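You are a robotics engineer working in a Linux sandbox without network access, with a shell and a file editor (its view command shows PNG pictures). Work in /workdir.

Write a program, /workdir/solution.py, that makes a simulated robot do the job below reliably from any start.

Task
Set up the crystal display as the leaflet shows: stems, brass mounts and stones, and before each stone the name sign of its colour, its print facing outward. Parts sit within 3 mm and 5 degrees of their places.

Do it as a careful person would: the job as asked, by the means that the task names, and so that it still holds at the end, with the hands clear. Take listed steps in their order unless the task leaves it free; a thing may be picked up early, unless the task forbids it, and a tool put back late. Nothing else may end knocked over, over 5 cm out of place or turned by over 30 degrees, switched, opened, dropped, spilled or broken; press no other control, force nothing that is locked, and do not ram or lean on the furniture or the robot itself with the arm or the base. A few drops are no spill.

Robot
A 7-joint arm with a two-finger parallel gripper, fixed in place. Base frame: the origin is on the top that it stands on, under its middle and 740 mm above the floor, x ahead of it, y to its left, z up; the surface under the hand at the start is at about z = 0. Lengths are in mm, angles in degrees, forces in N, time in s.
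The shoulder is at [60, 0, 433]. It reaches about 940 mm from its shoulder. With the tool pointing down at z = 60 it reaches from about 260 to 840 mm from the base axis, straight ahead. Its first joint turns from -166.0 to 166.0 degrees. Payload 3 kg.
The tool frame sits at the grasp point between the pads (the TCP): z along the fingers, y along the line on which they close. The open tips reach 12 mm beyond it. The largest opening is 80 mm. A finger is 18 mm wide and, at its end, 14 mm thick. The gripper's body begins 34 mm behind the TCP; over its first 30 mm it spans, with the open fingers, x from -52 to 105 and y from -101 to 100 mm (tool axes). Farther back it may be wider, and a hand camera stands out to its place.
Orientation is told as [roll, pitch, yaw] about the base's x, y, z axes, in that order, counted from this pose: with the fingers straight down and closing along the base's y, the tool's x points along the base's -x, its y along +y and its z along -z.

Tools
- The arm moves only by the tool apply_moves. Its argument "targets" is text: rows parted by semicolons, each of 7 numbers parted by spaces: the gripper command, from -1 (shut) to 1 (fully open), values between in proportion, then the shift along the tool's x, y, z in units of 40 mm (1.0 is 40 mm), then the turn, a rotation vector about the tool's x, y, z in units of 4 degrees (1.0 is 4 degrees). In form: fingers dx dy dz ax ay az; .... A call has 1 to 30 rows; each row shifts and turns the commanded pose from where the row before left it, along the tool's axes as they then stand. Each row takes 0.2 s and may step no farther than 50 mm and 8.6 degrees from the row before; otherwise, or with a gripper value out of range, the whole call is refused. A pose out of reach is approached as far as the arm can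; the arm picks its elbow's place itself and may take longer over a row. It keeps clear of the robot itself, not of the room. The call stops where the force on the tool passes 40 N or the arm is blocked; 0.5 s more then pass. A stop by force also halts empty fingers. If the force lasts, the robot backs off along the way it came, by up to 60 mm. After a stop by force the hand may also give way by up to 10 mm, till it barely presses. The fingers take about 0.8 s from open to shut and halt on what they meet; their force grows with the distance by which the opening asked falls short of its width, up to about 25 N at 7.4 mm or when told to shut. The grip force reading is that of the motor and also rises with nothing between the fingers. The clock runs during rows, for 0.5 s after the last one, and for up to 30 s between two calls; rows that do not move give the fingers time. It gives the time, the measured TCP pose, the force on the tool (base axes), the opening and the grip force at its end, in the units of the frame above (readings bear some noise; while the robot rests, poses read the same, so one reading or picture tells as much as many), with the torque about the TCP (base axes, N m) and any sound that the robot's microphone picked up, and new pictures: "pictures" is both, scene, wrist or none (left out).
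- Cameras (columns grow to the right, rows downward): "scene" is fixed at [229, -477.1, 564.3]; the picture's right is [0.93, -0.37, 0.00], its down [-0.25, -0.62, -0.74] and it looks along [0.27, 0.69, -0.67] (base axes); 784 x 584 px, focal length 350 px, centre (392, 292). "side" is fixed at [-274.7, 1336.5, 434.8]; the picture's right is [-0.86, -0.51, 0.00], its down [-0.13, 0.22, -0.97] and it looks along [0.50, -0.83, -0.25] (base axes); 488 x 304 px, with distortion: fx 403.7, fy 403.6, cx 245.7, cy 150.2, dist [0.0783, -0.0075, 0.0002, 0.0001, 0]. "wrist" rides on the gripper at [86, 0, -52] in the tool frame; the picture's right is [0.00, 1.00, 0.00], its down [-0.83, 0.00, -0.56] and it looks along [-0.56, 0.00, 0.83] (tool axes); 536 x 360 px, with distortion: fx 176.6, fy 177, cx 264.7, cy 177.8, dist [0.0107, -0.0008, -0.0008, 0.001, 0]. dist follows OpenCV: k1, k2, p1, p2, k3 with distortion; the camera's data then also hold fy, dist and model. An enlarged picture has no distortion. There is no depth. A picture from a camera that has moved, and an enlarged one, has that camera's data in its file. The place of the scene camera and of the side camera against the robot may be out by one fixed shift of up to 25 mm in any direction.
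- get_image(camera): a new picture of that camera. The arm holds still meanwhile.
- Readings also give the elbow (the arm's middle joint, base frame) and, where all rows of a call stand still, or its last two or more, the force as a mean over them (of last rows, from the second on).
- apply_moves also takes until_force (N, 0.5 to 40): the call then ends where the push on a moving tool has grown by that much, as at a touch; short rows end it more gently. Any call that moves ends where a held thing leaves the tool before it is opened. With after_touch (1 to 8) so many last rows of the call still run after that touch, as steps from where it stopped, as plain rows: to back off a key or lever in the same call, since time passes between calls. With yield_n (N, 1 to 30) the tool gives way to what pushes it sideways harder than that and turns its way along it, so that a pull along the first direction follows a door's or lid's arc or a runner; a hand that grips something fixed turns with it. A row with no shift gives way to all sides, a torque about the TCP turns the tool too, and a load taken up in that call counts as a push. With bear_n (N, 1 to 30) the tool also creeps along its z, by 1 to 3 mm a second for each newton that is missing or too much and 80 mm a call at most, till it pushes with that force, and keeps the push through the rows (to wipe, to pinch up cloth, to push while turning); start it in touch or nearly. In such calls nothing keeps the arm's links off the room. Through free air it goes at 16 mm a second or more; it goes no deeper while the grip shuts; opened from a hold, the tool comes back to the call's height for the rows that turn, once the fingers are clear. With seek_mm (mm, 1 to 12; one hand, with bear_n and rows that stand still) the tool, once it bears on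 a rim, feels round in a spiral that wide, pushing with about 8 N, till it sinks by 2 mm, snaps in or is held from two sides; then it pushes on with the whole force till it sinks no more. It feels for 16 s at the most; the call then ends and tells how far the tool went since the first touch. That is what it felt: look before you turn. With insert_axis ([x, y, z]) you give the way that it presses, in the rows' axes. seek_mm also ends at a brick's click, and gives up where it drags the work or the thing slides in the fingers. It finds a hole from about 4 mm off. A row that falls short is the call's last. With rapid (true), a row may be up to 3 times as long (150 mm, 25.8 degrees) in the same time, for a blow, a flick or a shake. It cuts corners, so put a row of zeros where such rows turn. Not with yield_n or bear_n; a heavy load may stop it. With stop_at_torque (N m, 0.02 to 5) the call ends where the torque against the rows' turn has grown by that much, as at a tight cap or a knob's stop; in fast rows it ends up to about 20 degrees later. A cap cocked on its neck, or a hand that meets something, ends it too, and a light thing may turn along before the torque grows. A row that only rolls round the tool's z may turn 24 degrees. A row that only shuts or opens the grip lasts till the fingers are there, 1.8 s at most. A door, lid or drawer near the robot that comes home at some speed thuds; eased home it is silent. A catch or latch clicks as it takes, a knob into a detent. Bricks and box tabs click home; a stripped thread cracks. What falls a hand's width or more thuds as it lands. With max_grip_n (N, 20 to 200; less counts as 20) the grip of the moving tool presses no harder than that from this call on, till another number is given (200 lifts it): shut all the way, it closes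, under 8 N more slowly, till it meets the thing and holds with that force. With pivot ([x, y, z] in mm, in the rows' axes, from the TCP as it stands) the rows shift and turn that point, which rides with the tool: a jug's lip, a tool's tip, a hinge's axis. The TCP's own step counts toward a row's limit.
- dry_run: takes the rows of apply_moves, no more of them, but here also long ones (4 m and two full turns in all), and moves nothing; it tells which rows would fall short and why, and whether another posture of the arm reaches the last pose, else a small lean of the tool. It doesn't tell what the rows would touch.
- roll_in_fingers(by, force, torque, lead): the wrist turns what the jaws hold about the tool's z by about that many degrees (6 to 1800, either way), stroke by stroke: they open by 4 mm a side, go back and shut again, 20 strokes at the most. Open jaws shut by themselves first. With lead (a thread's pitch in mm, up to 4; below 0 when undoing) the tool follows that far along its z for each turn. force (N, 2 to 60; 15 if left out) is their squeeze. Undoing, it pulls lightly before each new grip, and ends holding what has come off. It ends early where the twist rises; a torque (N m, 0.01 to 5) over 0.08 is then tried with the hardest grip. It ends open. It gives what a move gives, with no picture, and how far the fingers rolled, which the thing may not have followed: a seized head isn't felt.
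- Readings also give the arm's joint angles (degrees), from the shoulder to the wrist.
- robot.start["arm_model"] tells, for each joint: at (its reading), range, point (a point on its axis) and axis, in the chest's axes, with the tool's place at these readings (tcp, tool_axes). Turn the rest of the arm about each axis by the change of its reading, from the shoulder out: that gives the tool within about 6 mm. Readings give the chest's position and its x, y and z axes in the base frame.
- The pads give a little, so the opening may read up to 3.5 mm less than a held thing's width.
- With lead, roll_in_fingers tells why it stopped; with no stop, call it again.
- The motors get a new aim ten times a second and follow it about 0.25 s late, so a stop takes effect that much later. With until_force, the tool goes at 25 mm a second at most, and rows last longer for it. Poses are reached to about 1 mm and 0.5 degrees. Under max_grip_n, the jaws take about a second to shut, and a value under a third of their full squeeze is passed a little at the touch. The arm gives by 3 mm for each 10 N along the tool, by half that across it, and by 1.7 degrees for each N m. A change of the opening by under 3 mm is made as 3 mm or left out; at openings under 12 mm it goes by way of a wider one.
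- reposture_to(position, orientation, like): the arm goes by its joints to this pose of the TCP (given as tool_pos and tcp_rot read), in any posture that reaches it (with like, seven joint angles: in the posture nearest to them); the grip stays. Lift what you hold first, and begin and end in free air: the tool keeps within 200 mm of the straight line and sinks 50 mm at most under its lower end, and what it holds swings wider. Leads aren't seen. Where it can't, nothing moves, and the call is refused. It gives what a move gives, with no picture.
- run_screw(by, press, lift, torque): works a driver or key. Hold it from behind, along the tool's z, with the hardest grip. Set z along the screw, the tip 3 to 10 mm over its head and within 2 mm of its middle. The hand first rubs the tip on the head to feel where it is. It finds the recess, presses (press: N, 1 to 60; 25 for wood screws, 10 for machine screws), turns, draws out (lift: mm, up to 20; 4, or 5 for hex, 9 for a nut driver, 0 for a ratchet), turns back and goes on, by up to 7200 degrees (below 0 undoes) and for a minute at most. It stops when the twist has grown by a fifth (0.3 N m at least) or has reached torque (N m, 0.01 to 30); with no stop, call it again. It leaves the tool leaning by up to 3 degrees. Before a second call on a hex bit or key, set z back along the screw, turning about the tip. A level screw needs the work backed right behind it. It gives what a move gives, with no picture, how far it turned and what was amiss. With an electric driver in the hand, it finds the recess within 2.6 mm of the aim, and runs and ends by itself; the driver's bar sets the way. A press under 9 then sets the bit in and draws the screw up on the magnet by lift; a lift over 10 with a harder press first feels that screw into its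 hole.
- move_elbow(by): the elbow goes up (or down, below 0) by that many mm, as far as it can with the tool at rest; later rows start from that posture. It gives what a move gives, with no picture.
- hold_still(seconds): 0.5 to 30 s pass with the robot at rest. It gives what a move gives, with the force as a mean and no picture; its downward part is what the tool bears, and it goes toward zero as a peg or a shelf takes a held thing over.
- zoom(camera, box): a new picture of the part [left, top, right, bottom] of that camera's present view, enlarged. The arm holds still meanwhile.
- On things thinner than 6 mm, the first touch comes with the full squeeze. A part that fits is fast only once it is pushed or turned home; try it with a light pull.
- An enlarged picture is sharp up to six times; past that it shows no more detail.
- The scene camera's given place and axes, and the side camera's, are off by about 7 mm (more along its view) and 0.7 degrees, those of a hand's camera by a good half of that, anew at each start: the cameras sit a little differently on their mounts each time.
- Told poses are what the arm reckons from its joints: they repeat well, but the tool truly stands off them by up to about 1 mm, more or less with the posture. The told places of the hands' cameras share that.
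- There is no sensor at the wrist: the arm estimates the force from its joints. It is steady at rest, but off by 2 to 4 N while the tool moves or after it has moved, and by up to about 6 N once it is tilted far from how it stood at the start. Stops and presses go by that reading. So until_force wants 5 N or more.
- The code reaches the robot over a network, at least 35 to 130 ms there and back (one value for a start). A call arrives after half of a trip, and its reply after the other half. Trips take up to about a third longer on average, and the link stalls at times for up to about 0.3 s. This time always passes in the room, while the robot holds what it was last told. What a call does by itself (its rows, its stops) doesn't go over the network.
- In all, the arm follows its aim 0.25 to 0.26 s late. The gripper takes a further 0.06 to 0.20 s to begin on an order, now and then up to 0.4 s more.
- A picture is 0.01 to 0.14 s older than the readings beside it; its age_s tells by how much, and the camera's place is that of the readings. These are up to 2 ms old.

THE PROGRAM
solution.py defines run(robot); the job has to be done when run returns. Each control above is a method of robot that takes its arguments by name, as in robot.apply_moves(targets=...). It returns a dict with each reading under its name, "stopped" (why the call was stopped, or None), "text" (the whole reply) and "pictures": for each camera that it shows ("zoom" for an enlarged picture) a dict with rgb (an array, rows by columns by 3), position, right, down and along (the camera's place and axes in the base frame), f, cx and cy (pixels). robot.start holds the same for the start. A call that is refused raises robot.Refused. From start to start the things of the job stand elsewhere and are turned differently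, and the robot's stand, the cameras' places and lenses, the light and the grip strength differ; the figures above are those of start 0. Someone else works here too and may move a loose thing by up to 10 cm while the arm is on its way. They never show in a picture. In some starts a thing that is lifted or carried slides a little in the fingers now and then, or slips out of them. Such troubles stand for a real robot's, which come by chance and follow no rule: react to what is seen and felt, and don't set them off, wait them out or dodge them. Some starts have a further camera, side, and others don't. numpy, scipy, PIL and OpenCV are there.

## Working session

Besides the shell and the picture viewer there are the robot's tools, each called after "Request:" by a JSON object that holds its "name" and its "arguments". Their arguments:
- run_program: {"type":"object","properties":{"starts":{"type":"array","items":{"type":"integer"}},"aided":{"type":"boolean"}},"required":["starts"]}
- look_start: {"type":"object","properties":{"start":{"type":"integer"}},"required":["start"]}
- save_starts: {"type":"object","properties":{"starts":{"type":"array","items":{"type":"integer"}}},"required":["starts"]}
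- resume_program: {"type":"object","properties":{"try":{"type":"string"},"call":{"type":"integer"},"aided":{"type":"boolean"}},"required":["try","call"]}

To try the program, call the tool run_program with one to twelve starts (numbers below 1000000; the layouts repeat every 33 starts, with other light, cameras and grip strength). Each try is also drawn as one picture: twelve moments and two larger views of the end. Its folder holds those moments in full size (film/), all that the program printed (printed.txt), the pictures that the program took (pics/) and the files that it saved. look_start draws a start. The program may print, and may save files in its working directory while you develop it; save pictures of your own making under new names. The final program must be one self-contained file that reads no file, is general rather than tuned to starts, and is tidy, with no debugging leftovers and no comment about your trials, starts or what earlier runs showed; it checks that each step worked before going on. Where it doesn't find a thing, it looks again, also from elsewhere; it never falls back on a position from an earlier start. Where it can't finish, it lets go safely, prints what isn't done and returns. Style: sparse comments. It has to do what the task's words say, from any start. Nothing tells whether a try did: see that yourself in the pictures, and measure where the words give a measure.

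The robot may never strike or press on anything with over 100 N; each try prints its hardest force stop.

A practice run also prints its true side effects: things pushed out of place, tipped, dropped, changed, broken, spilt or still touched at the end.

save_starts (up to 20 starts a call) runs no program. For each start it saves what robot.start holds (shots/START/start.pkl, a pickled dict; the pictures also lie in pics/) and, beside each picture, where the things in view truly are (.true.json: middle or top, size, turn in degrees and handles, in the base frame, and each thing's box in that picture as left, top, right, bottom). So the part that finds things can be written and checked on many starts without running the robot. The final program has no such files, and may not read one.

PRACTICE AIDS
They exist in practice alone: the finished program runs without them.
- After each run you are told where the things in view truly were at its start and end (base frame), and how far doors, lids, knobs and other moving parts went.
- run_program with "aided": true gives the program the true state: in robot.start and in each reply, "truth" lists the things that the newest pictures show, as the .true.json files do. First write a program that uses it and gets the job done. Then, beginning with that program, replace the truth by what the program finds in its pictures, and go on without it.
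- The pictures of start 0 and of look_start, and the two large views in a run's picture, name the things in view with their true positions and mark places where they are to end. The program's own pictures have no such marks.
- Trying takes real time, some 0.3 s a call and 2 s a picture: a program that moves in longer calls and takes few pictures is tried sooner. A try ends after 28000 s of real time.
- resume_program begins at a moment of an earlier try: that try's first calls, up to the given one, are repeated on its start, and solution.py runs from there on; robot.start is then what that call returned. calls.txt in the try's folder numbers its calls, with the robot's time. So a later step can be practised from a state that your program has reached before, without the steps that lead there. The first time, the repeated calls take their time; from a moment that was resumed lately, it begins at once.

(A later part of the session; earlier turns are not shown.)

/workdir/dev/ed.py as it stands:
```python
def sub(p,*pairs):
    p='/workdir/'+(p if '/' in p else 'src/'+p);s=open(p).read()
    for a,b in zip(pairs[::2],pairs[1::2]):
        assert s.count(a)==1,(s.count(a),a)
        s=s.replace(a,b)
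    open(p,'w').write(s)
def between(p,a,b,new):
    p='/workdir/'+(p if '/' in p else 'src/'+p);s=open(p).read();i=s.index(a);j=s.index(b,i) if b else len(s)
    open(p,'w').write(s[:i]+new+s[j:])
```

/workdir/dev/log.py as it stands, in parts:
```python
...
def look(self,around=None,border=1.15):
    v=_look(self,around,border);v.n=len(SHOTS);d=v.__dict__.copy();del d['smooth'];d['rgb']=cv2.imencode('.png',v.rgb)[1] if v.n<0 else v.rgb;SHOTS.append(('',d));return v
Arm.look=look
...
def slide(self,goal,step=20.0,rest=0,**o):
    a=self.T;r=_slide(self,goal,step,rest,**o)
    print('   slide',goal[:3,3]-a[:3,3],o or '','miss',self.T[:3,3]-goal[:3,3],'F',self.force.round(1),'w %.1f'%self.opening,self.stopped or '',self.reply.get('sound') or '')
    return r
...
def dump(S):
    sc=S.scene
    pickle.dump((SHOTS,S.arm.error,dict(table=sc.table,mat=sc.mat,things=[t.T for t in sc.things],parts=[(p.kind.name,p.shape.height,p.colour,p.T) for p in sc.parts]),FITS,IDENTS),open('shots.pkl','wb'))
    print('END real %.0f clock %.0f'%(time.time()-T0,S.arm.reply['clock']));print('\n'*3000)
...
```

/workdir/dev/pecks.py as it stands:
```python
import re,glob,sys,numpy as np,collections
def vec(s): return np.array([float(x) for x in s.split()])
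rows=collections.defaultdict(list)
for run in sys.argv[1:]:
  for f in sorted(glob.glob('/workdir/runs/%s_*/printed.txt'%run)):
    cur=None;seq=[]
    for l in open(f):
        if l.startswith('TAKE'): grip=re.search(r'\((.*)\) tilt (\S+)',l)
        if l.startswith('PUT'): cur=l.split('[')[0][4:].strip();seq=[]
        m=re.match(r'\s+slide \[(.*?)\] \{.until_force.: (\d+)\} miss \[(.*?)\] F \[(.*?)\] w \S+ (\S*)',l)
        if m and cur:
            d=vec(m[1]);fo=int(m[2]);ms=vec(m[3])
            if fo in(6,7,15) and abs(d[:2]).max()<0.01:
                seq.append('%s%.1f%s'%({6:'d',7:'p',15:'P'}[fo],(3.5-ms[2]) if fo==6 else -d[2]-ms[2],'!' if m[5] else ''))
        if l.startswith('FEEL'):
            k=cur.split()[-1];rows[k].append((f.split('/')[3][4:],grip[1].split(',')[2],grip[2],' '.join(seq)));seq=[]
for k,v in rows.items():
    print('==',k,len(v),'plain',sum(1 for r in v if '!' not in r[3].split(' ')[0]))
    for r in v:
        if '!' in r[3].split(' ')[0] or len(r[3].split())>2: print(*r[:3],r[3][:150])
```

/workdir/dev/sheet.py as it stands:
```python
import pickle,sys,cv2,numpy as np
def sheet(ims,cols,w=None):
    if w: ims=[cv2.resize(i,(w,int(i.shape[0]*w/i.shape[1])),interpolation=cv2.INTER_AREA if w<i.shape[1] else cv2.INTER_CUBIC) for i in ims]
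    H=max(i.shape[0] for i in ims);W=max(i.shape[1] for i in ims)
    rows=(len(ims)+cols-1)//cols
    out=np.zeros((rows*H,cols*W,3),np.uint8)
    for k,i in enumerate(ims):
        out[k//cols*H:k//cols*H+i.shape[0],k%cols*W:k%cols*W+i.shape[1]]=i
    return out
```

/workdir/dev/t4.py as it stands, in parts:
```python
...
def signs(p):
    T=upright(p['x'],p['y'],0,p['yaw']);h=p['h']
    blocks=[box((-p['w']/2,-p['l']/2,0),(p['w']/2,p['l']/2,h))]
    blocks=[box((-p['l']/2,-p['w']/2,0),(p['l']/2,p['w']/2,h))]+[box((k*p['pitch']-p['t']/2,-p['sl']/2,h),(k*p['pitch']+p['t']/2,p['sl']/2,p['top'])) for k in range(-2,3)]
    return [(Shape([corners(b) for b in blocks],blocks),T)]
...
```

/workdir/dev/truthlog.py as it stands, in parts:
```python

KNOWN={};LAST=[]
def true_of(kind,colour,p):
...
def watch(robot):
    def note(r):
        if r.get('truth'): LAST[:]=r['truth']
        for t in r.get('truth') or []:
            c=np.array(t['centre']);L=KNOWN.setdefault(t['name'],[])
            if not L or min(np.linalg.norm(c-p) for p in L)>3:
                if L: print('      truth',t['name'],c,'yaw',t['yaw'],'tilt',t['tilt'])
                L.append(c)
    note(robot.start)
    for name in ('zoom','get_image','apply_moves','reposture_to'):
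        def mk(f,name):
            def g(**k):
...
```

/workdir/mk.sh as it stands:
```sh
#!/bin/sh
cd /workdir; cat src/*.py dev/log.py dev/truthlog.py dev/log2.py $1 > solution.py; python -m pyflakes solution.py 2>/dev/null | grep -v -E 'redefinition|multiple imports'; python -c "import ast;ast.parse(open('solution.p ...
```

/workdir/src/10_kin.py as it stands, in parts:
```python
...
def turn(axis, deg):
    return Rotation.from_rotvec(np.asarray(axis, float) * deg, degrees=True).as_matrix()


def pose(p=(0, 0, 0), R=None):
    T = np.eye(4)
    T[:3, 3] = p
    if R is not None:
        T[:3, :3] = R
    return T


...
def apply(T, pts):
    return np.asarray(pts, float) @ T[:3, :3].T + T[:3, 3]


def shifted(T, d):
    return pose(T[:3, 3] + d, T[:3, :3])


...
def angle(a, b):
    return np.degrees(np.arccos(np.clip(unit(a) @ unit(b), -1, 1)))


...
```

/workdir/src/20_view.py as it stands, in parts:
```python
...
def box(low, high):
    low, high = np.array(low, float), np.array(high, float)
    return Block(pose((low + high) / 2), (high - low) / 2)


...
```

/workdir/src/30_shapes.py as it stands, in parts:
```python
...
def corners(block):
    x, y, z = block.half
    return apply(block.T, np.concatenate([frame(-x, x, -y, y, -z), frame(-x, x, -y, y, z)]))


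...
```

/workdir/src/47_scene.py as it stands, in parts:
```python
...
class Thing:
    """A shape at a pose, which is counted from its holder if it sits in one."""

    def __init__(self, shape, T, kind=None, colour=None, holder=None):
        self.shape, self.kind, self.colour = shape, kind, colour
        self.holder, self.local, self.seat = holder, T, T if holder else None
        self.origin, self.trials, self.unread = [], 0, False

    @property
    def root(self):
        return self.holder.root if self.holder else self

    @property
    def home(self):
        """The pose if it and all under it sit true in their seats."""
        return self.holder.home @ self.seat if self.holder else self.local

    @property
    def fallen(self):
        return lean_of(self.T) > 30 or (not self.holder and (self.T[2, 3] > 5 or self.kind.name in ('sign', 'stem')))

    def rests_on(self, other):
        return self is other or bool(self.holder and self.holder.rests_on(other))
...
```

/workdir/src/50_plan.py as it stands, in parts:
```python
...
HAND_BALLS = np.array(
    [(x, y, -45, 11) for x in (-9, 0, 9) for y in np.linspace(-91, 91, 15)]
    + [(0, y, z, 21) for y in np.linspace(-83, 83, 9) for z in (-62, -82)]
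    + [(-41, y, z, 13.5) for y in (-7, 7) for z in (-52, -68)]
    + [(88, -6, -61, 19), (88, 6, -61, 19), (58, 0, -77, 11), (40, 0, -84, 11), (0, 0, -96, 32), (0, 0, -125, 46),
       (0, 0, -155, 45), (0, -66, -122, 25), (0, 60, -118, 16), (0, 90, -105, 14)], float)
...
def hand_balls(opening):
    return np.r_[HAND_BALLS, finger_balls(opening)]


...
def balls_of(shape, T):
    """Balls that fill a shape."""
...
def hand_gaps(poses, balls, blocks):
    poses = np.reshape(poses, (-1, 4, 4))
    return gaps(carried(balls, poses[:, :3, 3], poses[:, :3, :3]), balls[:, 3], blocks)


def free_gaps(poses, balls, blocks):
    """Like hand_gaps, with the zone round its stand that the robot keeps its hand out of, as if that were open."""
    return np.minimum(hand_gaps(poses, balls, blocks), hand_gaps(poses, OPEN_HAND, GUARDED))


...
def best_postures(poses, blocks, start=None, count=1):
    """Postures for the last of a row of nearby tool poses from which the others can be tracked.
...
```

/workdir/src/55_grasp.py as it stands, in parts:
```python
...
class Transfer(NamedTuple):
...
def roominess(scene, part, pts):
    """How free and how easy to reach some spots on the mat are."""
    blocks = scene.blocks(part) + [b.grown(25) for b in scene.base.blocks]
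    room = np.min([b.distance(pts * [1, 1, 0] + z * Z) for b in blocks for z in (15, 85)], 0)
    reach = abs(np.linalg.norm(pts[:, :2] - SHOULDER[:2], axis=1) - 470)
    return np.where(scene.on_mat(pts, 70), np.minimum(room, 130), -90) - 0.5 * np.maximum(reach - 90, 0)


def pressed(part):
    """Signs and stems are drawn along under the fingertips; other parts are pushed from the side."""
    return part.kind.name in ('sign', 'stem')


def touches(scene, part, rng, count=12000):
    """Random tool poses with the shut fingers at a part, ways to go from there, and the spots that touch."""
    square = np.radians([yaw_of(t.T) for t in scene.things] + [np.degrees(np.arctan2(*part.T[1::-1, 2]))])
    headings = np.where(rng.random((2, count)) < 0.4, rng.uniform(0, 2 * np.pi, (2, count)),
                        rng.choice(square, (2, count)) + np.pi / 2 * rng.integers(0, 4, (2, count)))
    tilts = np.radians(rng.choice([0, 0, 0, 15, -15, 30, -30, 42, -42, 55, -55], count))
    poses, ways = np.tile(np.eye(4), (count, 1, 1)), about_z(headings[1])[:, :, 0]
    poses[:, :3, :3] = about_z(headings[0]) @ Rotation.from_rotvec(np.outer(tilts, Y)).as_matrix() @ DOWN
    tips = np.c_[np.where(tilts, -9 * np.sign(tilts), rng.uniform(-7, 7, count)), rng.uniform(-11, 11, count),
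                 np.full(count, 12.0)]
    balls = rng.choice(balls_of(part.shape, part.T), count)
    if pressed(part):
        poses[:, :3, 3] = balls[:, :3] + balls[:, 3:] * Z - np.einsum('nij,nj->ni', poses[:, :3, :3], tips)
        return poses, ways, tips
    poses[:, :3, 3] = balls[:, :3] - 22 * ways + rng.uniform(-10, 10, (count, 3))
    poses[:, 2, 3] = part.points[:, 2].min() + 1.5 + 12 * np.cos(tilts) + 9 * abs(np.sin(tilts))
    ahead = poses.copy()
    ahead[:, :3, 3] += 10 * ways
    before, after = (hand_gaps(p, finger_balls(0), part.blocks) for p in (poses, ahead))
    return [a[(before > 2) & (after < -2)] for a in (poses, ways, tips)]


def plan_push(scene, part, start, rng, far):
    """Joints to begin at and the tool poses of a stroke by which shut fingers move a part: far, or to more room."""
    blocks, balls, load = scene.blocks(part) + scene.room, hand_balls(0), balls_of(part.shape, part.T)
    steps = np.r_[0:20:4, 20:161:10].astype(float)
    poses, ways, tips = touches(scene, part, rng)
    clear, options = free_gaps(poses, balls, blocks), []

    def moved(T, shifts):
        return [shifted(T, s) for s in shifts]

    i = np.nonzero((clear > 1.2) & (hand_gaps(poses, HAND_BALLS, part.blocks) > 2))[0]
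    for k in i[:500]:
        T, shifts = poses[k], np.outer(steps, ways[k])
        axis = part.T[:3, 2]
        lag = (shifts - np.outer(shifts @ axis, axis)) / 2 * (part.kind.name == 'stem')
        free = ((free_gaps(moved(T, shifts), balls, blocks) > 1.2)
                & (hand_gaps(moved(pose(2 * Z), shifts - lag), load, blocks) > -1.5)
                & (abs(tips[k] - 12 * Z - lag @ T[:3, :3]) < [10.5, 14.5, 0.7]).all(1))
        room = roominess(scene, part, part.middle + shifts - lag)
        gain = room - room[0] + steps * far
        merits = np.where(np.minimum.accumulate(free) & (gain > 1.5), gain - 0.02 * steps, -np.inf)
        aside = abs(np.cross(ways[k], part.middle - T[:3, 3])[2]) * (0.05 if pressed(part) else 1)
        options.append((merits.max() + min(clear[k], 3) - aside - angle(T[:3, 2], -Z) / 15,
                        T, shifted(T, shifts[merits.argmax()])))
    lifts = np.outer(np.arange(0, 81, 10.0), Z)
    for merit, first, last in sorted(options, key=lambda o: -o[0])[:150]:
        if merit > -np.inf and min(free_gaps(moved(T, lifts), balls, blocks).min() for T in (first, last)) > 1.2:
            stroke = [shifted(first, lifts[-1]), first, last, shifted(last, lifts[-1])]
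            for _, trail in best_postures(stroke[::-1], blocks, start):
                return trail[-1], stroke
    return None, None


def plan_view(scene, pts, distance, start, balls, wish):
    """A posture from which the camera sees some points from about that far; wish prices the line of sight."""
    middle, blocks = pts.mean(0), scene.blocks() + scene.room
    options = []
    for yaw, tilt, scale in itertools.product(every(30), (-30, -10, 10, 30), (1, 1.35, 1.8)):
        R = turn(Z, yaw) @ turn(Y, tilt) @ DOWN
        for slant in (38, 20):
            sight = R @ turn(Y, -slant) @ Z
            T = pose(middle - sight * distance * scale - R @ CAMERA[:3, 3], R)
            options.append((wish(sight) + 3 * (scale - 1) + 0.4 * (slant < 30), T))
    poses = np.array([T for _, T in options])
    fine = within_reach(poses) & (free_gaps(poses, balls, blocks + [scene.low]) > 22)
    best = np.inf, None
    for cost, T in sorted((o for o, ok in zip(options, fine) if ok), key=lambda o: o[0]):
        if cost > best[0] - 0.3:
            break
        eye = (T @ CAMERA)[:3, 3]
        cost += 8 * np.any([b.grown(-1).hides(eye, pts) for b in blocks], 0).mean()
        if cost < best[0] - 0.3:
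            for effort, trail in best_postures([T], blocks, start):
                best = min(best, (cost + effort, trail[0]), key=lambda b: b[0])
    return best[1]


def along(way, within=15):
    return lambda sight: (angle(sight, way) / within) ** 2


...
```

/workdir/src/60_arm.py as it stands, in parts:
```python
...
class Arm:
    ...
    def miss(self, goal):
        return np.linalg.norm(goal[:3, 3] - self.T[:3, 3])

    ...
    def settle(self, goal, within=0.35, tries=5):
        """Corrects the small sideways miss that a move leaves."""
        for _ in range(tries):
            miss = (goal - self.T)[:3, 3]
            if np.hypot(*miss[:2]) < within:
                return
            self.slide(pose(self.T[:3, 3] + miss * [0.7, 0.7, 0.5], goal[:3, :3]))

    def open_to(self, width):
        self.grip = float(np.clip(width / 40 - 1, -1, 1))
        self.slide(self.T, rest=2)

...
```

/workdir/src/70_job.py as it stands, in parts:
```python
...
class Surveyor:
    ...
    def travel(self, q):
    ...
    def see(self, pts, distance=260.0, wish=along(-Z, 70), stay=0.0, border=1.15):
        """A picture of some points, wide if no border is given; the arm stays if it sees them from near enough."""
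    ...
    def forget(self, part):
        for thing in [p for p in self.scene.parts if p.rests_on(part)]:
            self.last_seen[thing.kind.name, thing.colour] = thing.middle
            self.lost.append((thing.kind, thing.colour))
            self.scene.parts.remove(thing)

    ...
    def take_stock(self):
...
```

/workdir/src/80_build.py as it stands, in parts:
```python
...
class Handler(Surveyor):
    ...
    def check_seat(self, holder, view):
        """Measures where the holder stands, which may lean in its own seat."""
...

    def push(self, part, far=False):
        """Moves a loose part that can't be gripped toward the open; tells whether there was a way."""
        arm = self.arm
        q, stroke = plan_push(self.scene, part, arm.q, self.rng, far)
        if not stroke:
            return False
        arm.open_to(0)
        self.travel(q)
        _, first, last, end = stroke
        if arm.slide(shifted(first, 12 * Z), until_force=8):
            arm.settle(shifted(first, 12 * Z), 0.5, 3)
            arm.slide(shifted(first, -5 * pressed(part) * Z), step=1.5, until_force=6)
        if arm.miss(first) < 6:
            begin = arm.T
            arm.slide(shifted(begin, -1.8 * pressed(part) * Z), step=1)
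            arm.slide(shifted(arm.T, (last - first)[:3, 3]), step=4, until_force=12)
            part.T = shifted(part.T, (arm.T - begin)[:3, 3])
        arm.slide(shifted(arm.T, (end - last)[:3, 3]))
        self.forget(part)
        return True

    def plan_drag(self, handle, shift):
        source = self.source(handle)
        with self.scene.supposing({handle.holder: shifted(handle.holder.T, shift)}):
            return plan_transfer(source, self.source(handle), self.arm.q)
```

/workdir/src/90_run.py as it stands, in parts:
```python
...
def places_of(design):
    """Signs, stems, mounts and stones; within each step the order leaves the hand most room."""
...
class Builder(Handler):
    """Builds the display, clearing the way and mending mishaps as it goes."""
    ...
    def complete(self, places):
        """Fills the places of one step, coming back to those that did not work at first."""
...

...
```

```bash
cd /workdir; grep -n -E 'green name sign|green sign' runs/026_start48/printed.txt | cut -c1-150; grep -n -A32 'PUT green sign' runs/026_start48/printed.txt | grep -v fit# | cut -c1-150;  grep -n -E 'purple name sign|purple sign' runs/026_start37/printed.txt | cut -c1-150; grep -n -A32 'PUT purple sign' runs/026_start37/printed.txt | grep -v fit# | cut -c1-150
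```

```text
43:TAKE green sign [ 241. -418.   11.] cost 5.2 (270, 28, 4, 1, 0, (0, 6), 0.0, 0.0) tilt 40/40 lean 0 t=88
54:      truth green name sign [ 242. -418.   45.] yaw -81.0 tilt 0
56:      truth green name sign [ 241. -418.  116.] yaw -81.0 tilt 0
58:PUT green sign [ 246.  -129.6   23. ] on block t=122
59:      truth green name sign [ 281. -278.  111.] yaw -86.0 tilt 4
60:      truth green name sign [ 246. -143.  109.] yaw -90.0 tilt 0
64:HOLD #26 green sign [-18.3   1.   26.8] err [ 1.1 -0.6 -0.2] lean 0/0
66:      truth green name sign [ 245. -129.   71.] yaw -90.0 tilt 0
71:HOLD #27 green sign [-18.2   1.   27.2] err [ 1.2 -0.2  0.1] lean 0/0
73:      truth green name sign [ 247. -130.   52.] yaw -90.0 tilt 0
76:      truth green name sign [ 246. -130.   46.] yaw -90.0 tilt 0
78:      truth green name sign [ 246. -130.   40.] yaw -90.0 tilt 0
80:FEEL green sign True [-0.14 -0.38 -9.88] toolx [-0.   0.8] pecks 1
89:SITS green sign [ 0.07 -0.9  -0.15] lean 0.0
1117:SITS green sign [ 0.21 -0.79  2.11] lean 3.4
1135:EVAL 16 worst 2.6 [('purple amethyst stone', [1.9, -0.9, -1.5], 0), ('green name sign', [-0.2, -0.3, -0.3], 6)]
58:PUT green sign [ 246.  -129.6   23. ] on block t=122
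59-      truth green name sign [ 281. -278.  111.] yaw -86.0 tilt 4
60-      truth green name sign [ 246. -143.  109.] yaw -90.0 tilt 0
64-HOLD #26 green sign [-18.3   1.   26.8] err [ 1.1 -0.6 -0.2] lean 0/0
66-      truth green name sign [ 245. -129.   71.] yaw -90.0 tilt 0
67-   slide [ -0.36  13.44 -37.43] {'until_force': 8} miss [-0.54  0.66 -0.07] F [1.4 1.6 2.4] w 3.8  
71-HOLD #27 green sign [-18.2   1.   27.2] err [ 1.2 -0.2  0.1] lean 0/0
73-      truth green name sign [ 247. -130.   52.] yaw -90.0 tilt 0
74-   slide [  0.64  -1.12 -19.92] {'until_force': 8} miss [ 0.76 -0.48  0.22] F [0.8 3.5 0.4] w 3.8  
75-   slide [-0.53  0.34 -0.11]  miss [-0.17  0.36  0.21] F [0.8 3.5 1.3] w 3.8  
76-      truth green name sign [ 246. -130.   46.] yaw -90.0 tilt 0
77-   slide [ 0.    0.   -5.82] {'until_force': 6} miss [ 0.   -0.1  -0.08] F [0.6 2.1 2.6] w 3.8  
78-      truth green name sign [ 246. -130.   40.] yaw -90.0 tilt 0
79-   slide [  0.     0.   -11.42] {'until_force': 7} miss [-0.2  -0.5   5.12] F [-0.1  2.6  4. ] w 3.8 stopped in row 6: the force on the tool change
80-FEEL green sign True [-0.14 -0.38 -9.88] toolx [-0.   0.8] pecks 1
81-   slide [0.  0.  0.5]  miss [0.  0.1 0.4] F [-0.2  2.4  2.7] w 3.8  
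82-   slide [0. 0. 0.]  miss [0. 0. 0.] F [-0.3  2.5  3.5] w 12.2  
83-   slide [ -0.15 -22.37  26.76]  miss [ 0.25  0.17 -0.36] F [0.1 1.9 1.2] w 12.2  
84-   slide [-0.25 -0.17 30.36]  miss [-0.15  0.27  0.14] F [ 1.   1.8 -0.6] w 12.2  
89-SITS green sign [ 0.07 -0.9  -0.15] lean 0.0
90-TAKE purple sign [ 320. -407.   11.] cost 6.8 (0, 28, 50, 2.5, 0.0, (0, 0), 0.0, 0.0) tilt 30/30 lean 0 t=143
202:TAKE purple sign [260. -53.  10.] cost 6.7 (0, 28, 50, 2.5, 0.0, (0, 0), 0.0, 0.0) tilt 15/14 lean 0 t=206
211:      truth purple name sign [258. -53.  46.] yaw -93.0 tilt 0
213:      truth purple name sign [279. -55. 113.] yaw -93.0 tilt 0
215:PUT purple sign [245.6 294.4  22.6] on block t=232
216:      truth purple name sign [302. -60. 193.] yaw -93.0 tilt 0
217:      truth purple name sign [273.  21. 129.] yaw -93.0 tilt 15
218:      truth purple name sign [264. 159. 121.] yaw -90.0 tilt 14
219:      truth purple name sign [257. 315. 191.] yaw -90.0 tilt 0
220:      truth purple name sign [245. 295. 110.] yaw -90.0 tilt 0
224:HOLD #34 purple sign [-7.4 -0.1 26.8] err [ 1.1 -0.2 -0.4] lean 1/0
226:      truth purple name sign [245. 294.  72.] yaw -90.0 tilt 1
231:HOLD #35 purple sign [-7.9  0.2 26.9] err [ 1.1 -0.  -1.3] lean 0/1
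233:      truth purple name sign [246. 294.  51.] yaw -90.0 tilt 2
239:      truth purple name sign [246. 294.  46.] yaw -90.0 tilt 1
241:      truth purple name sign [246. 294.  40.] yaw -90.0 tilt 1
243:FEEL purple sign True [ 0.97  0.25 -9.63] toolx [-1. -0.] pecks 1
253:NOTSITS purple sign [ 1.14 -0.05 -0.  ] lean 3.6
258:SITS purple sign [ 2.13 -0.03 -0.4 ] lean 0.0
1091:NOTSITS purple sign [ 0.25  1.35 -0.7 ] lean 5.8
1098:NOTSITS purple sign [-0.55  0.39  3.47] lean 0.9
1103:SITS purple sign [ 2.26  0.02 -0.31] lean 0.0
1114:EVAL 16 worst 1.7 [('purple name sign', [0.8, 0.1, 0.6], 4)]
215:PUT purple sign [245.6 294.4  22.6] on block t=232
216-      truth purple name sign [302. -60. 193.] yaw -93.0 tilt 0
217-      truth purple name sign [273.  21. 129.] yaw -93.0 tilt 15
218-      truth purple name sign [264. 159. 121.] yaw -90.0 tilt 14
219-      truth purple name sign [257. 315. 191.] yaw -90.0 tilt 0
220-      truth purple name sign [245. 295. 110.] yaw -90.0 tilt 0
224-HOLD #34 purple sign [-7.4 -0.1 26.8] err [ 1.1 -0.2 -0.4] lean 1/0
226-      truth purple name sign [245. 294.  72.] yaw -90.0 tilt 1
227-   slide [  0.54  -0.51 -39.2 ] {'until_force': 8} miss [-0.84 -0.49  0.6 ] F [ 0.5 -1.3 -0.9] w 49.9  
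231-HOLD #35 purple sign [-7.9  0.2 26.9] err [ 1.1 -0.  -1.3] lean 0/1
233-      truth purple name sign [246. 294.  51.] yaw -90.0 tilt 2
234-   slide [  0.63   0.15 -20.37] {'until_force': 8} miss [0.47 0.35 0.07] F [ 0.8 -1.8 -1.1] w 49.9  
235-   slide [-0.33 -0.24 -0.03]  miss [0.33 0.24 0.23] F [ 0.7 -1.8 -1.2] w 49.9  
236-   slide [-0.33 -0.24 -0.13]  miss [-0.07 -0.46 -0.27] F [ 0.7 -2.5 -1.5] w 49.9  
237-   slide [-0.05  0.25  0.07]  miss [-0.05 -0.25 -0.17] F [ 0.7 -2.5 -1.3] w 49.9  
238-   slide [0.02 0.25 0.12]  miss [0.08 0.15 0.18] F [ 0.1 -1.7 -0.8] w 49.9  
239-      truth purple name sign [246. 294.  46.] yaw -90.0 tilt 1
240-   slide [ 0.    0.   -5.57] {'until_force': 6} miss [0.8  0.   0.47] F [ 2.8 -2.5 -0.4] w 49.9  
241-      truth purple name sign [246. 294.  40.] yaw -90.0 tilt 1
242-   slide [  0.     0.   -11.97] {'until_force': 7} miss [0.1  0.2  5.37] F [ 1.1 -1.5  0.5] w 49.9 stopped in row 7: the force on the tool changed
243-FEEL purple sign True [ 0.97  0.25 -9.63] toolx [-1. -0.] pecks 1
244-   slide [0.  0.  0.5]  miss [-0.2  0.   0. ] F [ 5.6 -1.4 -2.3] w 49.9  
245-   slide [0. 0. 0.]  miss [ 0.   0.  -0.1] F [ 0.9 -1.2 -0.4] w 57.9  
246-   slide [ 6.76  0.04 25.75]  miss [-0.96 -0.44 -0.25] F [ 1.  -1.5  0.1] w 57.9  
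247-   slide [ 0.96  0.44 30.25]  miss [0.14 0.16 0.15] F [-0.3 -1.6 -1.3] w 57.9  
```

```bash
cd /workdir; grep EVAL runs/026_start51/printed.txt; cat dev/show.py; sed -n 183,200p runs/026_start43/printed.txt | cut -c1-150; python dev/show.py 026_start43 36 37 38 40
```

```text
EVAL 16 worst 2.6 [('purple name sign', [-0.6, 0.4, 0.1], 6), ('pink rose quartz stone', [2.2, 0.2, -0.9], 0), ('pink name sign', [-0.8, 0.4, 0.1], 6), ('blue lapis stone', [-1.1, 2.1, -1.1], 0), ('blue name sign', [-0.1, 0.4, 0.1], 6)]
from lib import *
# show.py run n [n..] : pictures with the fits made on them
V,err,sc,F=load2(sys.argv[1])[:4];ims=[];k=1
for n in map(int,sys.argv[2:]):
    v=V[n];im=bright(v,k)
    last={}
    for f in F:
        if f[0]==n: last.setdefault((f[1],f[2]),f)
    for f in last.values():
        v.T=f[9];v.eye=v.T[:3,3]
        if f[2]!='?': draw(im,v,eval(f[2]),f[4],k,(0,255,0),[Block(*b) for b in f[8]])
    cv2.putText(im,str(n),(5,20),0,.7,(255,255,255));ims.append(im)
tile(ims,min(3,len(ims)) if len(ims)!=4 else 2,(536,360) if len(ims)>4 else (804,540))
   fit#37 check_hold SIGN.shape score 0.56 seen 0.91 d [-0.65 -0.66 -1.1 ] [-0.08 -0.65 -0.92]
   fit#37 check_hold SIGN.shape score 0.69 seen 0.76 d [-2.11 -0.47  4.39] [-0.    1.58  0.  ]
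   fit#37 check_hold SIGN.shape score 0.75 seen 0.77 d [-0.05 -0.38  0.09] [-0.02  0.02  0.15]
   fit#37 check_hold SIGN.shape score 0.78 seen 0.74 d [-2.25 -0.35 -1.37] [-0.   -5.69  0.  ]
   fit#37 check_hold SIGN.shape score 0.80 seen 0.61 d [-0.01  0.03 -0.03] [ 0.1   0.02 -0.67]
   fit#37 check_hold SIGN.shape score 0.56 seen 0.72 d [-0.52 -0.49 -2.51] [ 0.   -3.15 -0.  ]
   fit#37 check_hold SIGN.shape score 0.62 seen 0.51 d [ 0.06 -0.27  0.1 ] [0.19 0.   0.35]
   fit#37 check_hold SIGN.shape score 0.59 seen 0.47 d [-3.3  -0.25 -4.76] [-0.   -6.62  0.  ]
   fit#37 check_hold SIGN.shape score 0.59 seen 0.48 d [-0.01 -0.23 -0.02] [ 0.15 -0.02  0.48]
SLID #37 purple sign [-17.6  -0.9  33. ] err [  4.9  -7.2 -11.3] lean 2/8
      truth purple name sign [256.  92. 117.] yaw -44.0 tilt 6
   fit#38 check_hold SIGN.shape score 0.73 seen 0.76 d [-0.08 -0.24 -0.1 ] [-0.09 -0.05  0.18]
   fit#38 check_hold SIGN.shape score 0.82 seen 0.74 d [-2.97 -0.13 -1.57] [-0.   -7.54  0.  ]
   fit#38 check_hold SIGN.shape score 0.83 seen 0.74 d [-0.13 -0.02  0.04] [-0.04 -0.11  0.09]
SLID #38 purple sign [-24.5  -1.   33.8] err [  7.4  -9.2 -14.7] lean 8/6
      truth purple name sign [251.  97. 126.] yaw -44.0 tilt 14
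   fit#39 check_hold SIGN.shape score 0.80 seen 0.73 d [0.12 0.08 0.29] [-0.02  0.15 -0.03]
   fit#39 check_hold SIGN.shape score 0.79 seen 0.73 d [ 2.29  0.07 -2.86] [ 0.    0.34 -0.  ]
```

View /tmp/a.png

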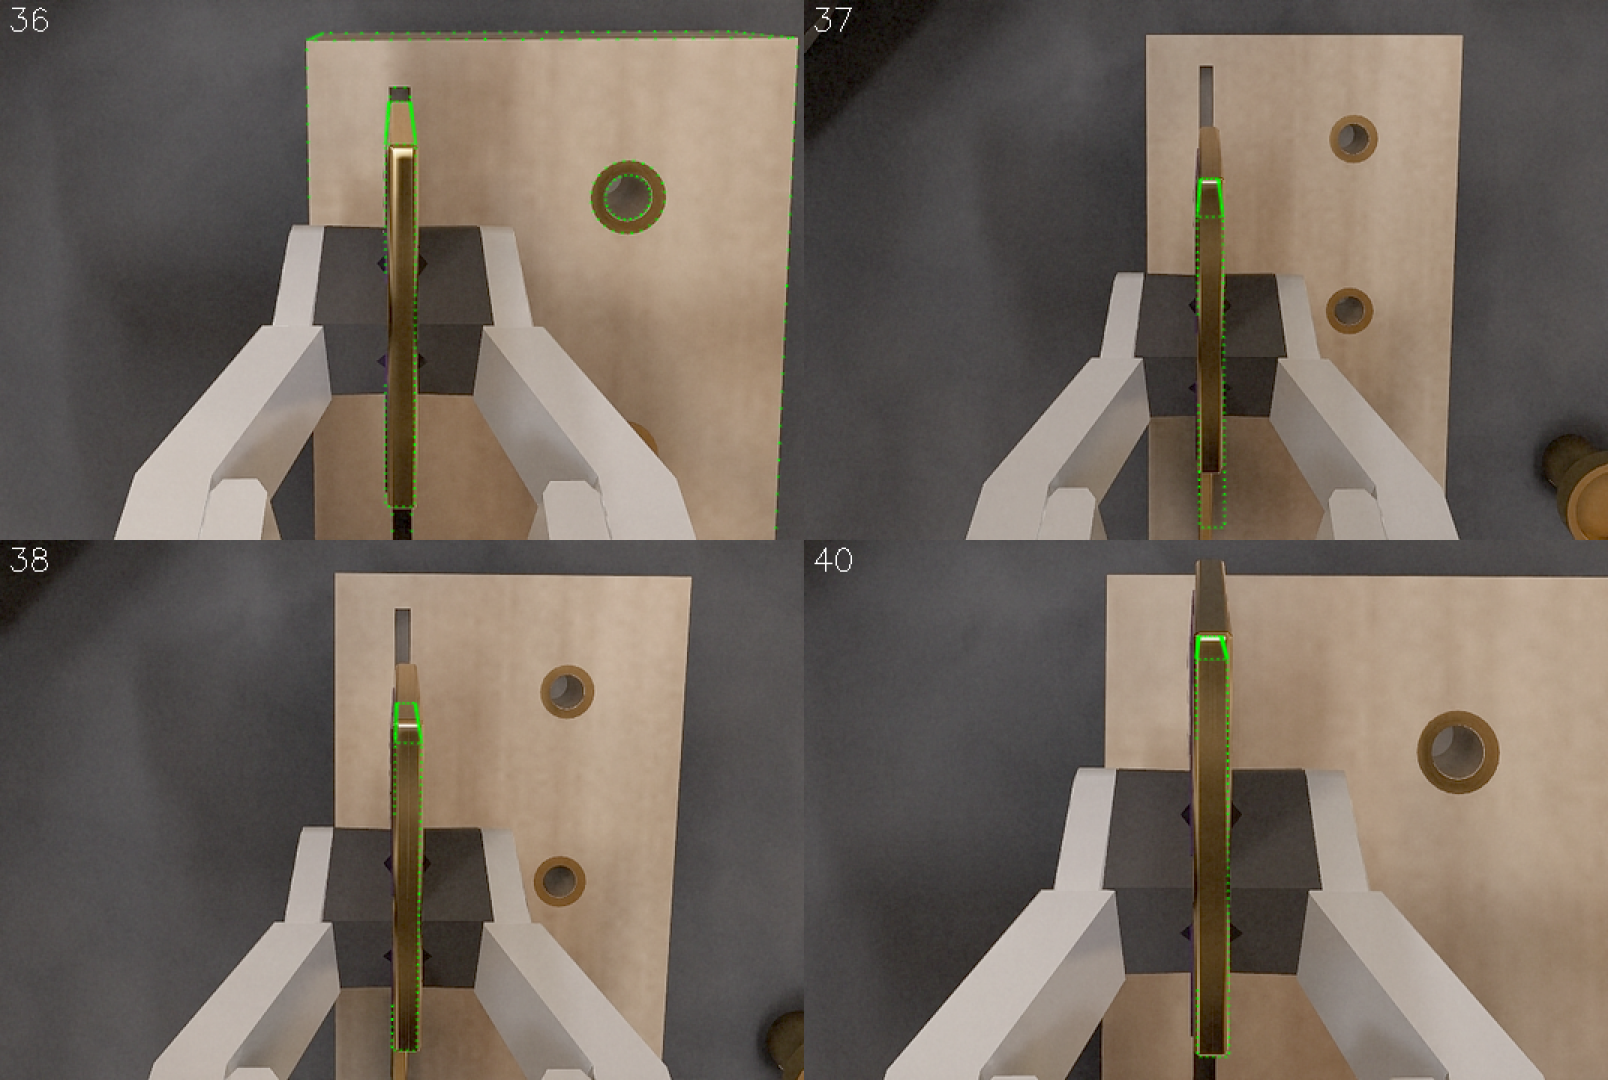

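```bash
cd /workdir
cp -r src dev/src_026; cat dev/ed.py; cat dev/lib.py | head -60; cat dev/drops.py
```

```text
def sub(p,*pairs):
    p='/workdir/'+(p if '/' in p else 'src/'+p);s=open(p).read()
    for a,b in zip(pairs[::2],pairs[1::2]):
        assert s.count(a)==1,(s.count(a),a)
        s=s.replace(a,b)
    open(p,'w').write(s)
def between(p,a,b,new):
    p='/workdir/'+(p if '/' in p else 'src/'+p);s=open(p).read();i=s.index(a);j=s.index(b,i) if b else len(s)
    open(p,'w').write(s[:i]+new+s[j:])
import sys,glob,time,json; sys.path.insert(0,'/workdir/dev')
from sheet import *
for _f in sorted(glob.glob('/workdir/src/*.py')): exec(compile(open(_f).read(),_f,'exec'))
np.set_printoptions(suppress=True,precision=2,linewidth=160)
def load(run):
    return [View(p,p['tool'],p['width']) for p in pickle.load(open(f'/workdir/runs/{run}/shots.pkl','rb'))]
def bright(v,k=1):
    im=cv2.resize(v.rgb[...,::-1],None,fx=k,fy=k,interpolation=cv2.INTER_CUBIC)
    return (255*(im/255.)**.6).astype('u1')
def draw(im,v,shape,T,k=1,col=(0,255,0),blocks=()):
    e=Edges(shape,T,v,blocks)
    for u in e.uv: cv2.circle(im,tuple(np.round(((u+.5)*k-.5)*16).astype(int)),8*(k>1)+4,col,-1,cv2.LINE_AA,4)
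import functools
View.smooth=functools.cached_property(lambda v:cv2.GaussianBlur(v.rgb.astype(np.float32),(0,0),.7));View.smooth.__set_name__(View,'smooth')
def view_of(dd):
    v=View.__new__(View);v.__dict__.update(dd);return v
def load2(run):
    d=pickle.load(open(f'/workdir/runs/{run}/shots.pkl','rb'));out=[]
    for tag,dd in d[0]:
        v=View.__new__(View);v.__dict__.update(dd);v.tag=tag;out.append(v)
    return (out,)+tuple(d[1:])
def truth(st):
    tr={}
    for f in glob.glob(f'/workdir/shots/{st%33}/pics/*.true.json'):
        for t in json.load(open(f))['things']: tr[tuple(t['centre'])]=t
    return list(tr.values())
def tile(ims,cols,size=(536,360),out='/tmp/a.png'):
    ims=[cv2.resize(i,size,interpolation=cv2.INTER_AREA) for i in ims];ims+=[ims[0]*0]*(-len(ims)%cols)
    cv2.imwrite(out,np.vstack([np.hstack(ims[k:k+cols]) for k in range(0,len(ims),cols)]))
DESIGN=[('purple',60),('pink',90),('green',120),('blue',90),('yellow',60)]
def world(st):
    sc=st if isinstance(st,dict) else pickle.load(open('/workdir/dev/worlds.pkl','rb'))[st];S=Scene.__new__(Scene);S.table=sc['table'];S.mat=sc['mat']
    S.things=[Thing(s,T) for s,T in zip((LEAFLET,BASE,STEM_RACK,SIGN_RACK),sc['things'])];S.leaflet,S.base,S.stem_rack,S.sign_rack=S.things;S.parts=[]
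    S.room=[under(0),box((MAT_HALF[0]+12,-2000,0),(2000,2000,2000)).moved(S.table)]
    for k,h,c,T in sc['parts']:
        kind={'sign':SIGN,'mount':MOUNT,'stem':STEMS.get(int(h)),'stone':STONES.get(c)}[k];hold={'sign':S.sign_rack,'stem':S.stem_rack}.get(k)
        t=Thing(kind.shape,T,kind,c,hold);t.T=T;S.parts.append(t)
    return S
def topview(S,extra=(),k=0.55,c=(330,-20),size=(640,420)):
    im=np.full((size[1],size[0],3),40,'u1');P=lambda p:np.int32(np.c_[size[0]/2-(p[:,1]-c[1])*k,size[1]/2-(p[:,0]-c[0])*k])
    cv2.polylines(im,[P(apply(S.table,frame(-378,378,-578,578,0)))],True,(90,130,170))
    for b in S.blocks():
        pts=apply(b.T,ring(b.half[0],0,16)) if b.round else corners(b)
        cv2.polylines(im,[cv2.convexHull(P(pts))],True,(200,200,200) if any(b is s for s in STAND) else (80,200,255))
    for T,balls,col in extra:
        for q,r in zip(P(apply(T,balls[:,:3])),balls[:,3]): cv2.circle(im,tuple(map(int,q)),int(r*k),col)
    return im

DROP=dict(p=0.4,done=set(),rng=None,armed=None)
_take=Handler.take
def take(self,part,plan):
    _take(self,part,plan)
    if DROP['rng'] is None: DROP['rng']=np.random.default_rng(int(abs(self.scene.base.T[:2,3]).sum()*100))
    key=(part.kind.name,part.colour,part.shape.height,sum(p.part is not None for p in self.places))
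    DROP['armed']=key not in DROP['done'] and DROP['rng'].random()<DROP['p'];DROP['done'].add(key)
Handler.take=take
_follow=Surveyor.follow
def follow(self,way):
    if not(self.part and DROP['armed']) or len(way)<2: return _follow(self,way)
    DROP['armed']=False;rng=DROP['rng'];k=rng.integers(len(way)-1);f=rng.uniform(.05,.9);q=way[k]+f*(way[k+1]-way[k])
    if not _follow(self,way[:k+1]+[q]): return False
    arm=self.arm;d=unit((tool_pose(way[k+1])-arm.T)[:3,3]*[1,1,0])*12
    print('TESTDROP',self.part,arm.T[:3,3].round());arm.grip=float(np.clip((arm.opening+14)/40-1,-1,1));arm.slide(shifted(arm.T,d),step=4);arm.slide(shifted(arm.T,15*Z));arm.open_to(0)
    self.check_grip();return False
Surveyor.follow=follow
```

```bash
cd /workdir; cat > /tmp/e.py <<'E'
import sys; sys.path.insert(0,'/workdir/dev')
from ed import *
sub('55_grasp.py',
"""    balls = rng.choice(balls_of(part.shape, part.T), count)
""","""    balls = balls_of(part.shape, part.T)
    balls = rng.choice(balls[balls[:, 2] > balls[:, 2].max() - 1.5] if part.holder else balls, count)
""",
"[0, 0, 0, 15, -15, 30,","[0, 0, 0, 7, -7, 15, -15, 30,")
between('55_grasp.py','def plan_push(','def plan_view(','''def moved(T, shifts):
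    return [shifted(T, s) for s in shifts]


def best_stroke(options, blocks, start):
    """Joints to begin at and the tool poses for the best of some strokes, each a merit, a first and a last pose."""
    balls, lifts = hand_balls(0), np.outer(np.arange(0, 81, 10.0), Z)
    for merit, first, last in sorted(options, key=lambda o: -o[0])[:150]:
        if merit > -np.inf and min(free_gaps(moved(T, lifts), balls, blocks).min() for T in (first, last)) > 1.2:
            stroke = [shifted(first, lifts[-1]), first, last, shifted(last, lifts[-1])]
            for _, trail in best_postures(stroke[::-1], blocks, start):
                return trail[-1], stroke
    return None


def plan_push(scene, part, start, rng, far):
    """A stroke by which shut fingers move a loose part: far, or to more room."""
    blocks, balls, load = scene.blocks(part) + scene.room, hand_balls(0), balls_of(part.shape, part.T)
    steps = np.r_[0:20:4, 20:161:10].astype(float)
    poses, ways, tips = touches(scene, part, rng)
    clear, options = free_gaps(poses, balls, blocks), []
    for k in np.nonzero((clear > 1.2) & (hand_gaps(poses, HAND_BALLS, part.blocks) > 2))[0][:500]:
        T, shifts = poses[k], np.outer(steps, ways[k])
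        axis = part.T[:3, 2]
        lag = (shifts - np.outer(shifts @ axis, axis)) / 2 * (part.kind.name == 'stem')
        free = ((free_gaps(moved(T, shifts), balls, blocks) > 1.2)
                & (hand_gaps(moved(pose(2 * Z), shifts - lag), load, blocks) > -1.5)
                & (abs(tips[k] - 12 * Z - lag @ T[:3, :3]) < [10.5, 14.5, 0.7]).all(1))
        room = roominess(scene, part, part.middle + shifts - lag)
        gain = room - room[0] + steps * far
        merits = np.where(np.minimum.accumulate(free) & (gain > 1.5), gain - 0.02 * steps, -np.inf)
        aside = abs(np.cross(ways[k], part.middle - T[:3, 3])[2]) * (0.05 if pressed(part) else 1)
        options.append((merits.max() + min(clear[k], 3) - aside - angle(T[:3, 2], -Z) / 15,
                        T, shifted(T, shifts[merits.argmax()])))
    return best_stroke(options, blocks, start)


def plan_righting(scene, sign, start, rng):
    """A stroke by which shut fingers draw the top of a leaning sign back over its foot."""
    blocks = scene.blocks(sign) + scene.room
    firsts, _, tips = touches(scene, sign, rng, 5000)
    lasts = pose(-sign.sway) @ firsts
    clear = np.minimum(*[free_gaps(poses, hand_balls(0), blocks) for poses in (firsts, lasts)])
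    merits = np.minimum(clear, 15) - 40 * firsts[:, 2, 2] - 0.5 * np.hypot(tips[:, 0], abs(tips[:, 1]) - 5)
    return best_stroke(zip(np.where(clear > 1.2, merits, -np.inf), firsts, lasts), blocks, start)


''')
sub('47_scene.py','''    @property
    def fallen(self):''','''    @property
    def sway(self):
        """How far the top of a seated part is to the side of where it should be."""
        return apply(self.T - self.home, self.shape.height * Z) * [1, 1, 0]

    @property
    def fallen(self):''')
between('80_build.py','    def push(self, part','    def plan_drag','''    def stroke(self, part, q, poses):
        """Sets the shut fingers at a part and moves it along."""
        arm, (_, first, last, end) = self.arm, poses
        arm.open_to(0)
        self.travel(q)
        if arm.slide(shifted(first, 12 * Z), until_force=8):
            arm.settle(shifted(first, 12 * Z), 0.5, 3)
            arm.slide(shifted(first, -5 * pressed(part) * Z), step=1.5, until_force=6)
        if arm.miss(first) < 6:
            begin = arm.T
            arm.slide(shifted(begin, -1.8 * pressed(part) * Z), step=1)
            goal = shifted(arm.T, (last - first + begin - arm.T)[:3, 3] * [1, 1, 0])
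            if arm.slide(goal, step=4, until_force=12) and part.holder:
                arm.settle(goal, 0.4, 3)
            part.T = shifted(part.T, (arm.T - begin)[:3, 3])
        arm.slide(shifted(arm.T, 4 * Z), step=2)
        arm.slide(shifted(arm.T, (end - last)[:3, 3] - 4 * Z))

    def push(self, part, far=False):
        """Moves a loose part that can't be gripped toward the open; tells whether there was a way."""
        plan = plan_push(self.scene, part, self.arm.q, self.rng, far)
        if plan:
            self.stroke(part, *plan)
            self.forget(part)
        return bool(plan)

''')
sub('dev/log.py',"SHOTS.append(('',d))","d['truth']=list(LAST);SHOTS.append(('',d))")
sub('dev/truthlog.py',"""                L.append(c)
""","""                L.append(c)
            if 'sign' in t['name'] and abs(c[2]-40)<2:
                if abs(t['tilt']-TILT.get(t['name'],0))>1: print('TILT',t['name'],t['tilt'],'t=%.0f'%r['clock']);TILT[t['name']]=t['tilt']
""","KNOWN={};","KNOWN={};TILT={};")
E
python /tmp/e.py; grep -n plan_push dev/*.py | head; cat > dev/e40.py <<'E'

def run(robot):
    watch(robot);B=Builder(robot);BUILDER[:]=[B]
    try:
        B.places=places_of(B.take_stock());signs=B.places[:5];signs.sort(key=B.urgency);B.complete(signs)
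        base=B.scene.base;S=sorted((p.part for p in signs),key=lambda p:-p.seat[1,3])
        def around(tag):
            print('SET',tag,len(SHOTS))
            for y in (-62,62):
                pts=apply(base.T,corners(box((-70,y-100,30),(40,y+100,120))))
                for way in ((1,0,-1.1),(0,0,-1),(-1,0,-1.1),(1,np.sign(-y),-1.2)):
                    try: v=B.see(pts,250,along(base.T[:3,:3]@way));B.check_seat(base,v)
                    except Trouble as t: print(t)
        def shove(p,d,start):
            p.local=p.seat@pose(R=turn(Y,np.degrees(start/34)));seat=p.seat
            p.seat=seat@pose(R=turn(Y,np.degrees((start+d)/34)))
            plan=plan_righting(B.scene,p,B.arm.q,B.rng);p.seat=seat;print('SHOVE',p,d,plan and angle(plan[1][1][:3,2],-Z))
            if plan: B.stroke(p,*plan)
            B.arm.look();p.local=seat
        around('placed')
        D=[3,-3,2,-1.5,3]
        for p,d in zip(S,D): shove(p,d,0)
        around('leaned')
        for p,d in zip(S[:2]+S[4:],D[:2]+D[4:]): shove(p,-d*0.9,d)
        for p,d in zip(S[2:4],(-4,4)): shove(p,d,0)
        around('back')
    except Exception: print(traceback.format_exc())
    dump(B)
E
./mk.sh dev/e40.py
```

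```text
dev/mc.py:16:        q,st=plan_push(s.scene,part,s.arm.q,s.rng,far)
```

Request:
{"name": "run_program", "arguments": {"starts": [36,70], "aided": true}}

```text
start 36: the program ran to its end; ended at 1200 s after 871 calls; force stops 0; side effects: none; picture: runs/027_start36/film.png
truly, at the start (base frame, mm): short brass stem middle [316.0, 254.0, 42.0], turned -39.0 degrees; brass mount middle [424.0, 178.0, 13.0], turned 111.0 degrees; purple amethyst stone middle [717.0, -298.0, 33.0], turned 53.0 degrees; purple name sign middle [608.0, -132.0, 28.0], turned -48.0 degrees; medium brass stem middle [238.0, 317.0, 57.0], turned -39.0 degrees; brass mount middle [484.0, 113.0, 13.0], turned 138.0 degrees; pink rose quartz stone middle [323.0, -227.0, 22.0], turned -112.0 degrees; pink name sign middle [667.0, -78.0, 28.0], turned -48.0 degrees; long brass stem middle [199.0, 348.0, 72.0], turned -39.0 degrees; brass mount middle [352.0, 339.0, 13.0], turned 65.0 degrees; green malachite stone middle [528.0, 23.0, 29.0], turned 141.0 degrees; green name sign middle [549.0, -186.0, 28.0], turned -48.0 degrees; medium brass stem middle [355.0, 222.0, 57.0], turned -39.0 degrees; brass mount middle [223.0, 211.0, 13.0], turned -23.0 degrees; blue lapis stone middle [476.0, -257.0, 35.0], turned 34.0 degrees; blue name sign middle [637.0, -105.0, 28.0], turned -48.0 degrees
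truly, at the end (base frame, mm): short brass stem middle [316.0, 254.0, 42.0], turned -39.0 degrees; brass mount middle [424.0, 178.0, 13.0], turned 111.0 degrees; purple amethyst stone middle [717.0, -298.0, 33.0], turned 53.0 degrees; purple name sign middle [284.0, 63.0, 40.0], turned -45.0 degrees; medium brass stem middle [238.0, 317.0, 57.0], turned -39.0 degrees; brass mount middle [484.0, 113.0, 13.0], turned 138.0 degrees; pink rose quartz stone middle [323.0, -227.0, 22.0], turned -112.0 degrees; pink name sign middle [328.0, 20.0, 40.0], turned -45.0 degrees; long brass stem middle [199.0, 348.0, 72.0], turned -39.0 degrees; brass mount middle [352.0, 339.0, 13.0], turned 65.0 degrees; green malachite stone middle [528.0, 23.0, 29.0], turned 141.0 degrees; green name sign middle [371.0, -25.0, 40.0], turned -45.0 degrees; medium brass stem middle [355.0, 222.0, 57.0], turned -39.0 degrees; brass mount middle [223.0, 211.0, 13.0], turned -23.0 degrees; blue lapis stone middle [476.0, -257.0, 35.0], turned 34.0 degrees; blue name sign middle [416.0, -67.0, 40.0], turned -45.0 degrees

start 70: the program ran to its end; ended at 395 s after 292 calls; force stops 0; side effects: none; picture: runs/027_start70/film.png
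truly, at the start (base frame, mm): short brass stem middle [410.0, 424.0, 42.0], turned -92.0 degrees; brass mount middle [144.0, 402.0, 13.0], turned -124.0 degrees; purple amethyst stone middle [305.0, -210.0, 33.0], turned 103.0 degrees; purple name sign middle [260.0, -53.0, 28.0], turned -93.0 degrees; medium brass stem middle [413.0, 524.0, 57.0], turned -92.0 degrees; brass mount middle [516.0, 401.0, 13.0], turned 77.0 degrees; pink rose quartz stone middle [409.0, 20.0, 22.0], turned 174.0 degrees; pink name sign middle [339.0, -57.0, 28.0], turned -93.0 degrees; long brass stem middle [415.0, 574.0, 72.0], turned -92.0 degrees; brass mount middle [208.0, 557.0, 13.0], turned 10.0 degrees; green malachite stone middle [144.0, -267.0, 29.0], turned -73.0 degrees; green name sign middle [180.0, -49.0, 28.0], turned -93.0 degrees; medium brass stem middle [409.0, 374.0, 57.0], turned -92.0 degrees; brass mount middle [399.0, 239.0, 13.0], turned -30.0 degrees; blue lapis stone middle [320.0, -137.0, 35.0], turned -115.0 degrees; blue name sign middle [299.0, -55.0, 28.0], turned -93.0 degrees
truly, at the end (base frame, mm): short brass stem middle [410.0, 424.0, 42.0], turned -92.0 degrees; brass mount middle [144.0, 402.0, 13.0], turned -124.0 degrees; purple amethyst stone middle [305.0, -210.0, 33.0], turned 103.0 degrees; purple name sign middle [247.0, 294.0, 40.0], turned -90.0 degrees; medium brass stem middle [413.0, 524.0, 57.0], turned -92.0 degrees; brass mount middle [516.0, 401.0, 13.0], turned 77.0 degrees; pink rose quartz stone middle [409.0, 20.0, 22.0], turned 174.0 degrees; pink name sign middle [246.0, 232.0, 40.0], turned -90.0 degrees; long brass stem middle [415.0, 574.0, 72.0], turned -92.0 degrees; brass mount middle [208.0, 557.0, 13.0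], turned 10.0 degrees; green malachite stone middle [144.0, -267.0, 29.0], turned -73.0 degrees; green name sign middle [246.0, 170.0, 40.0], turned -90.0 degrees; medium brass stem middle [409.0, 374.0, 57.0], turned -92.0 degrees; brass mount middle [399.0, 239.0, 13.0], turned -30.0 degrees; blue lapis stone middle [320.0, -137.0, 35.0], turned -115.0 degrees; blue name sign middle [245.0, 108.0, 40.0], turned -90.0 degrees
```

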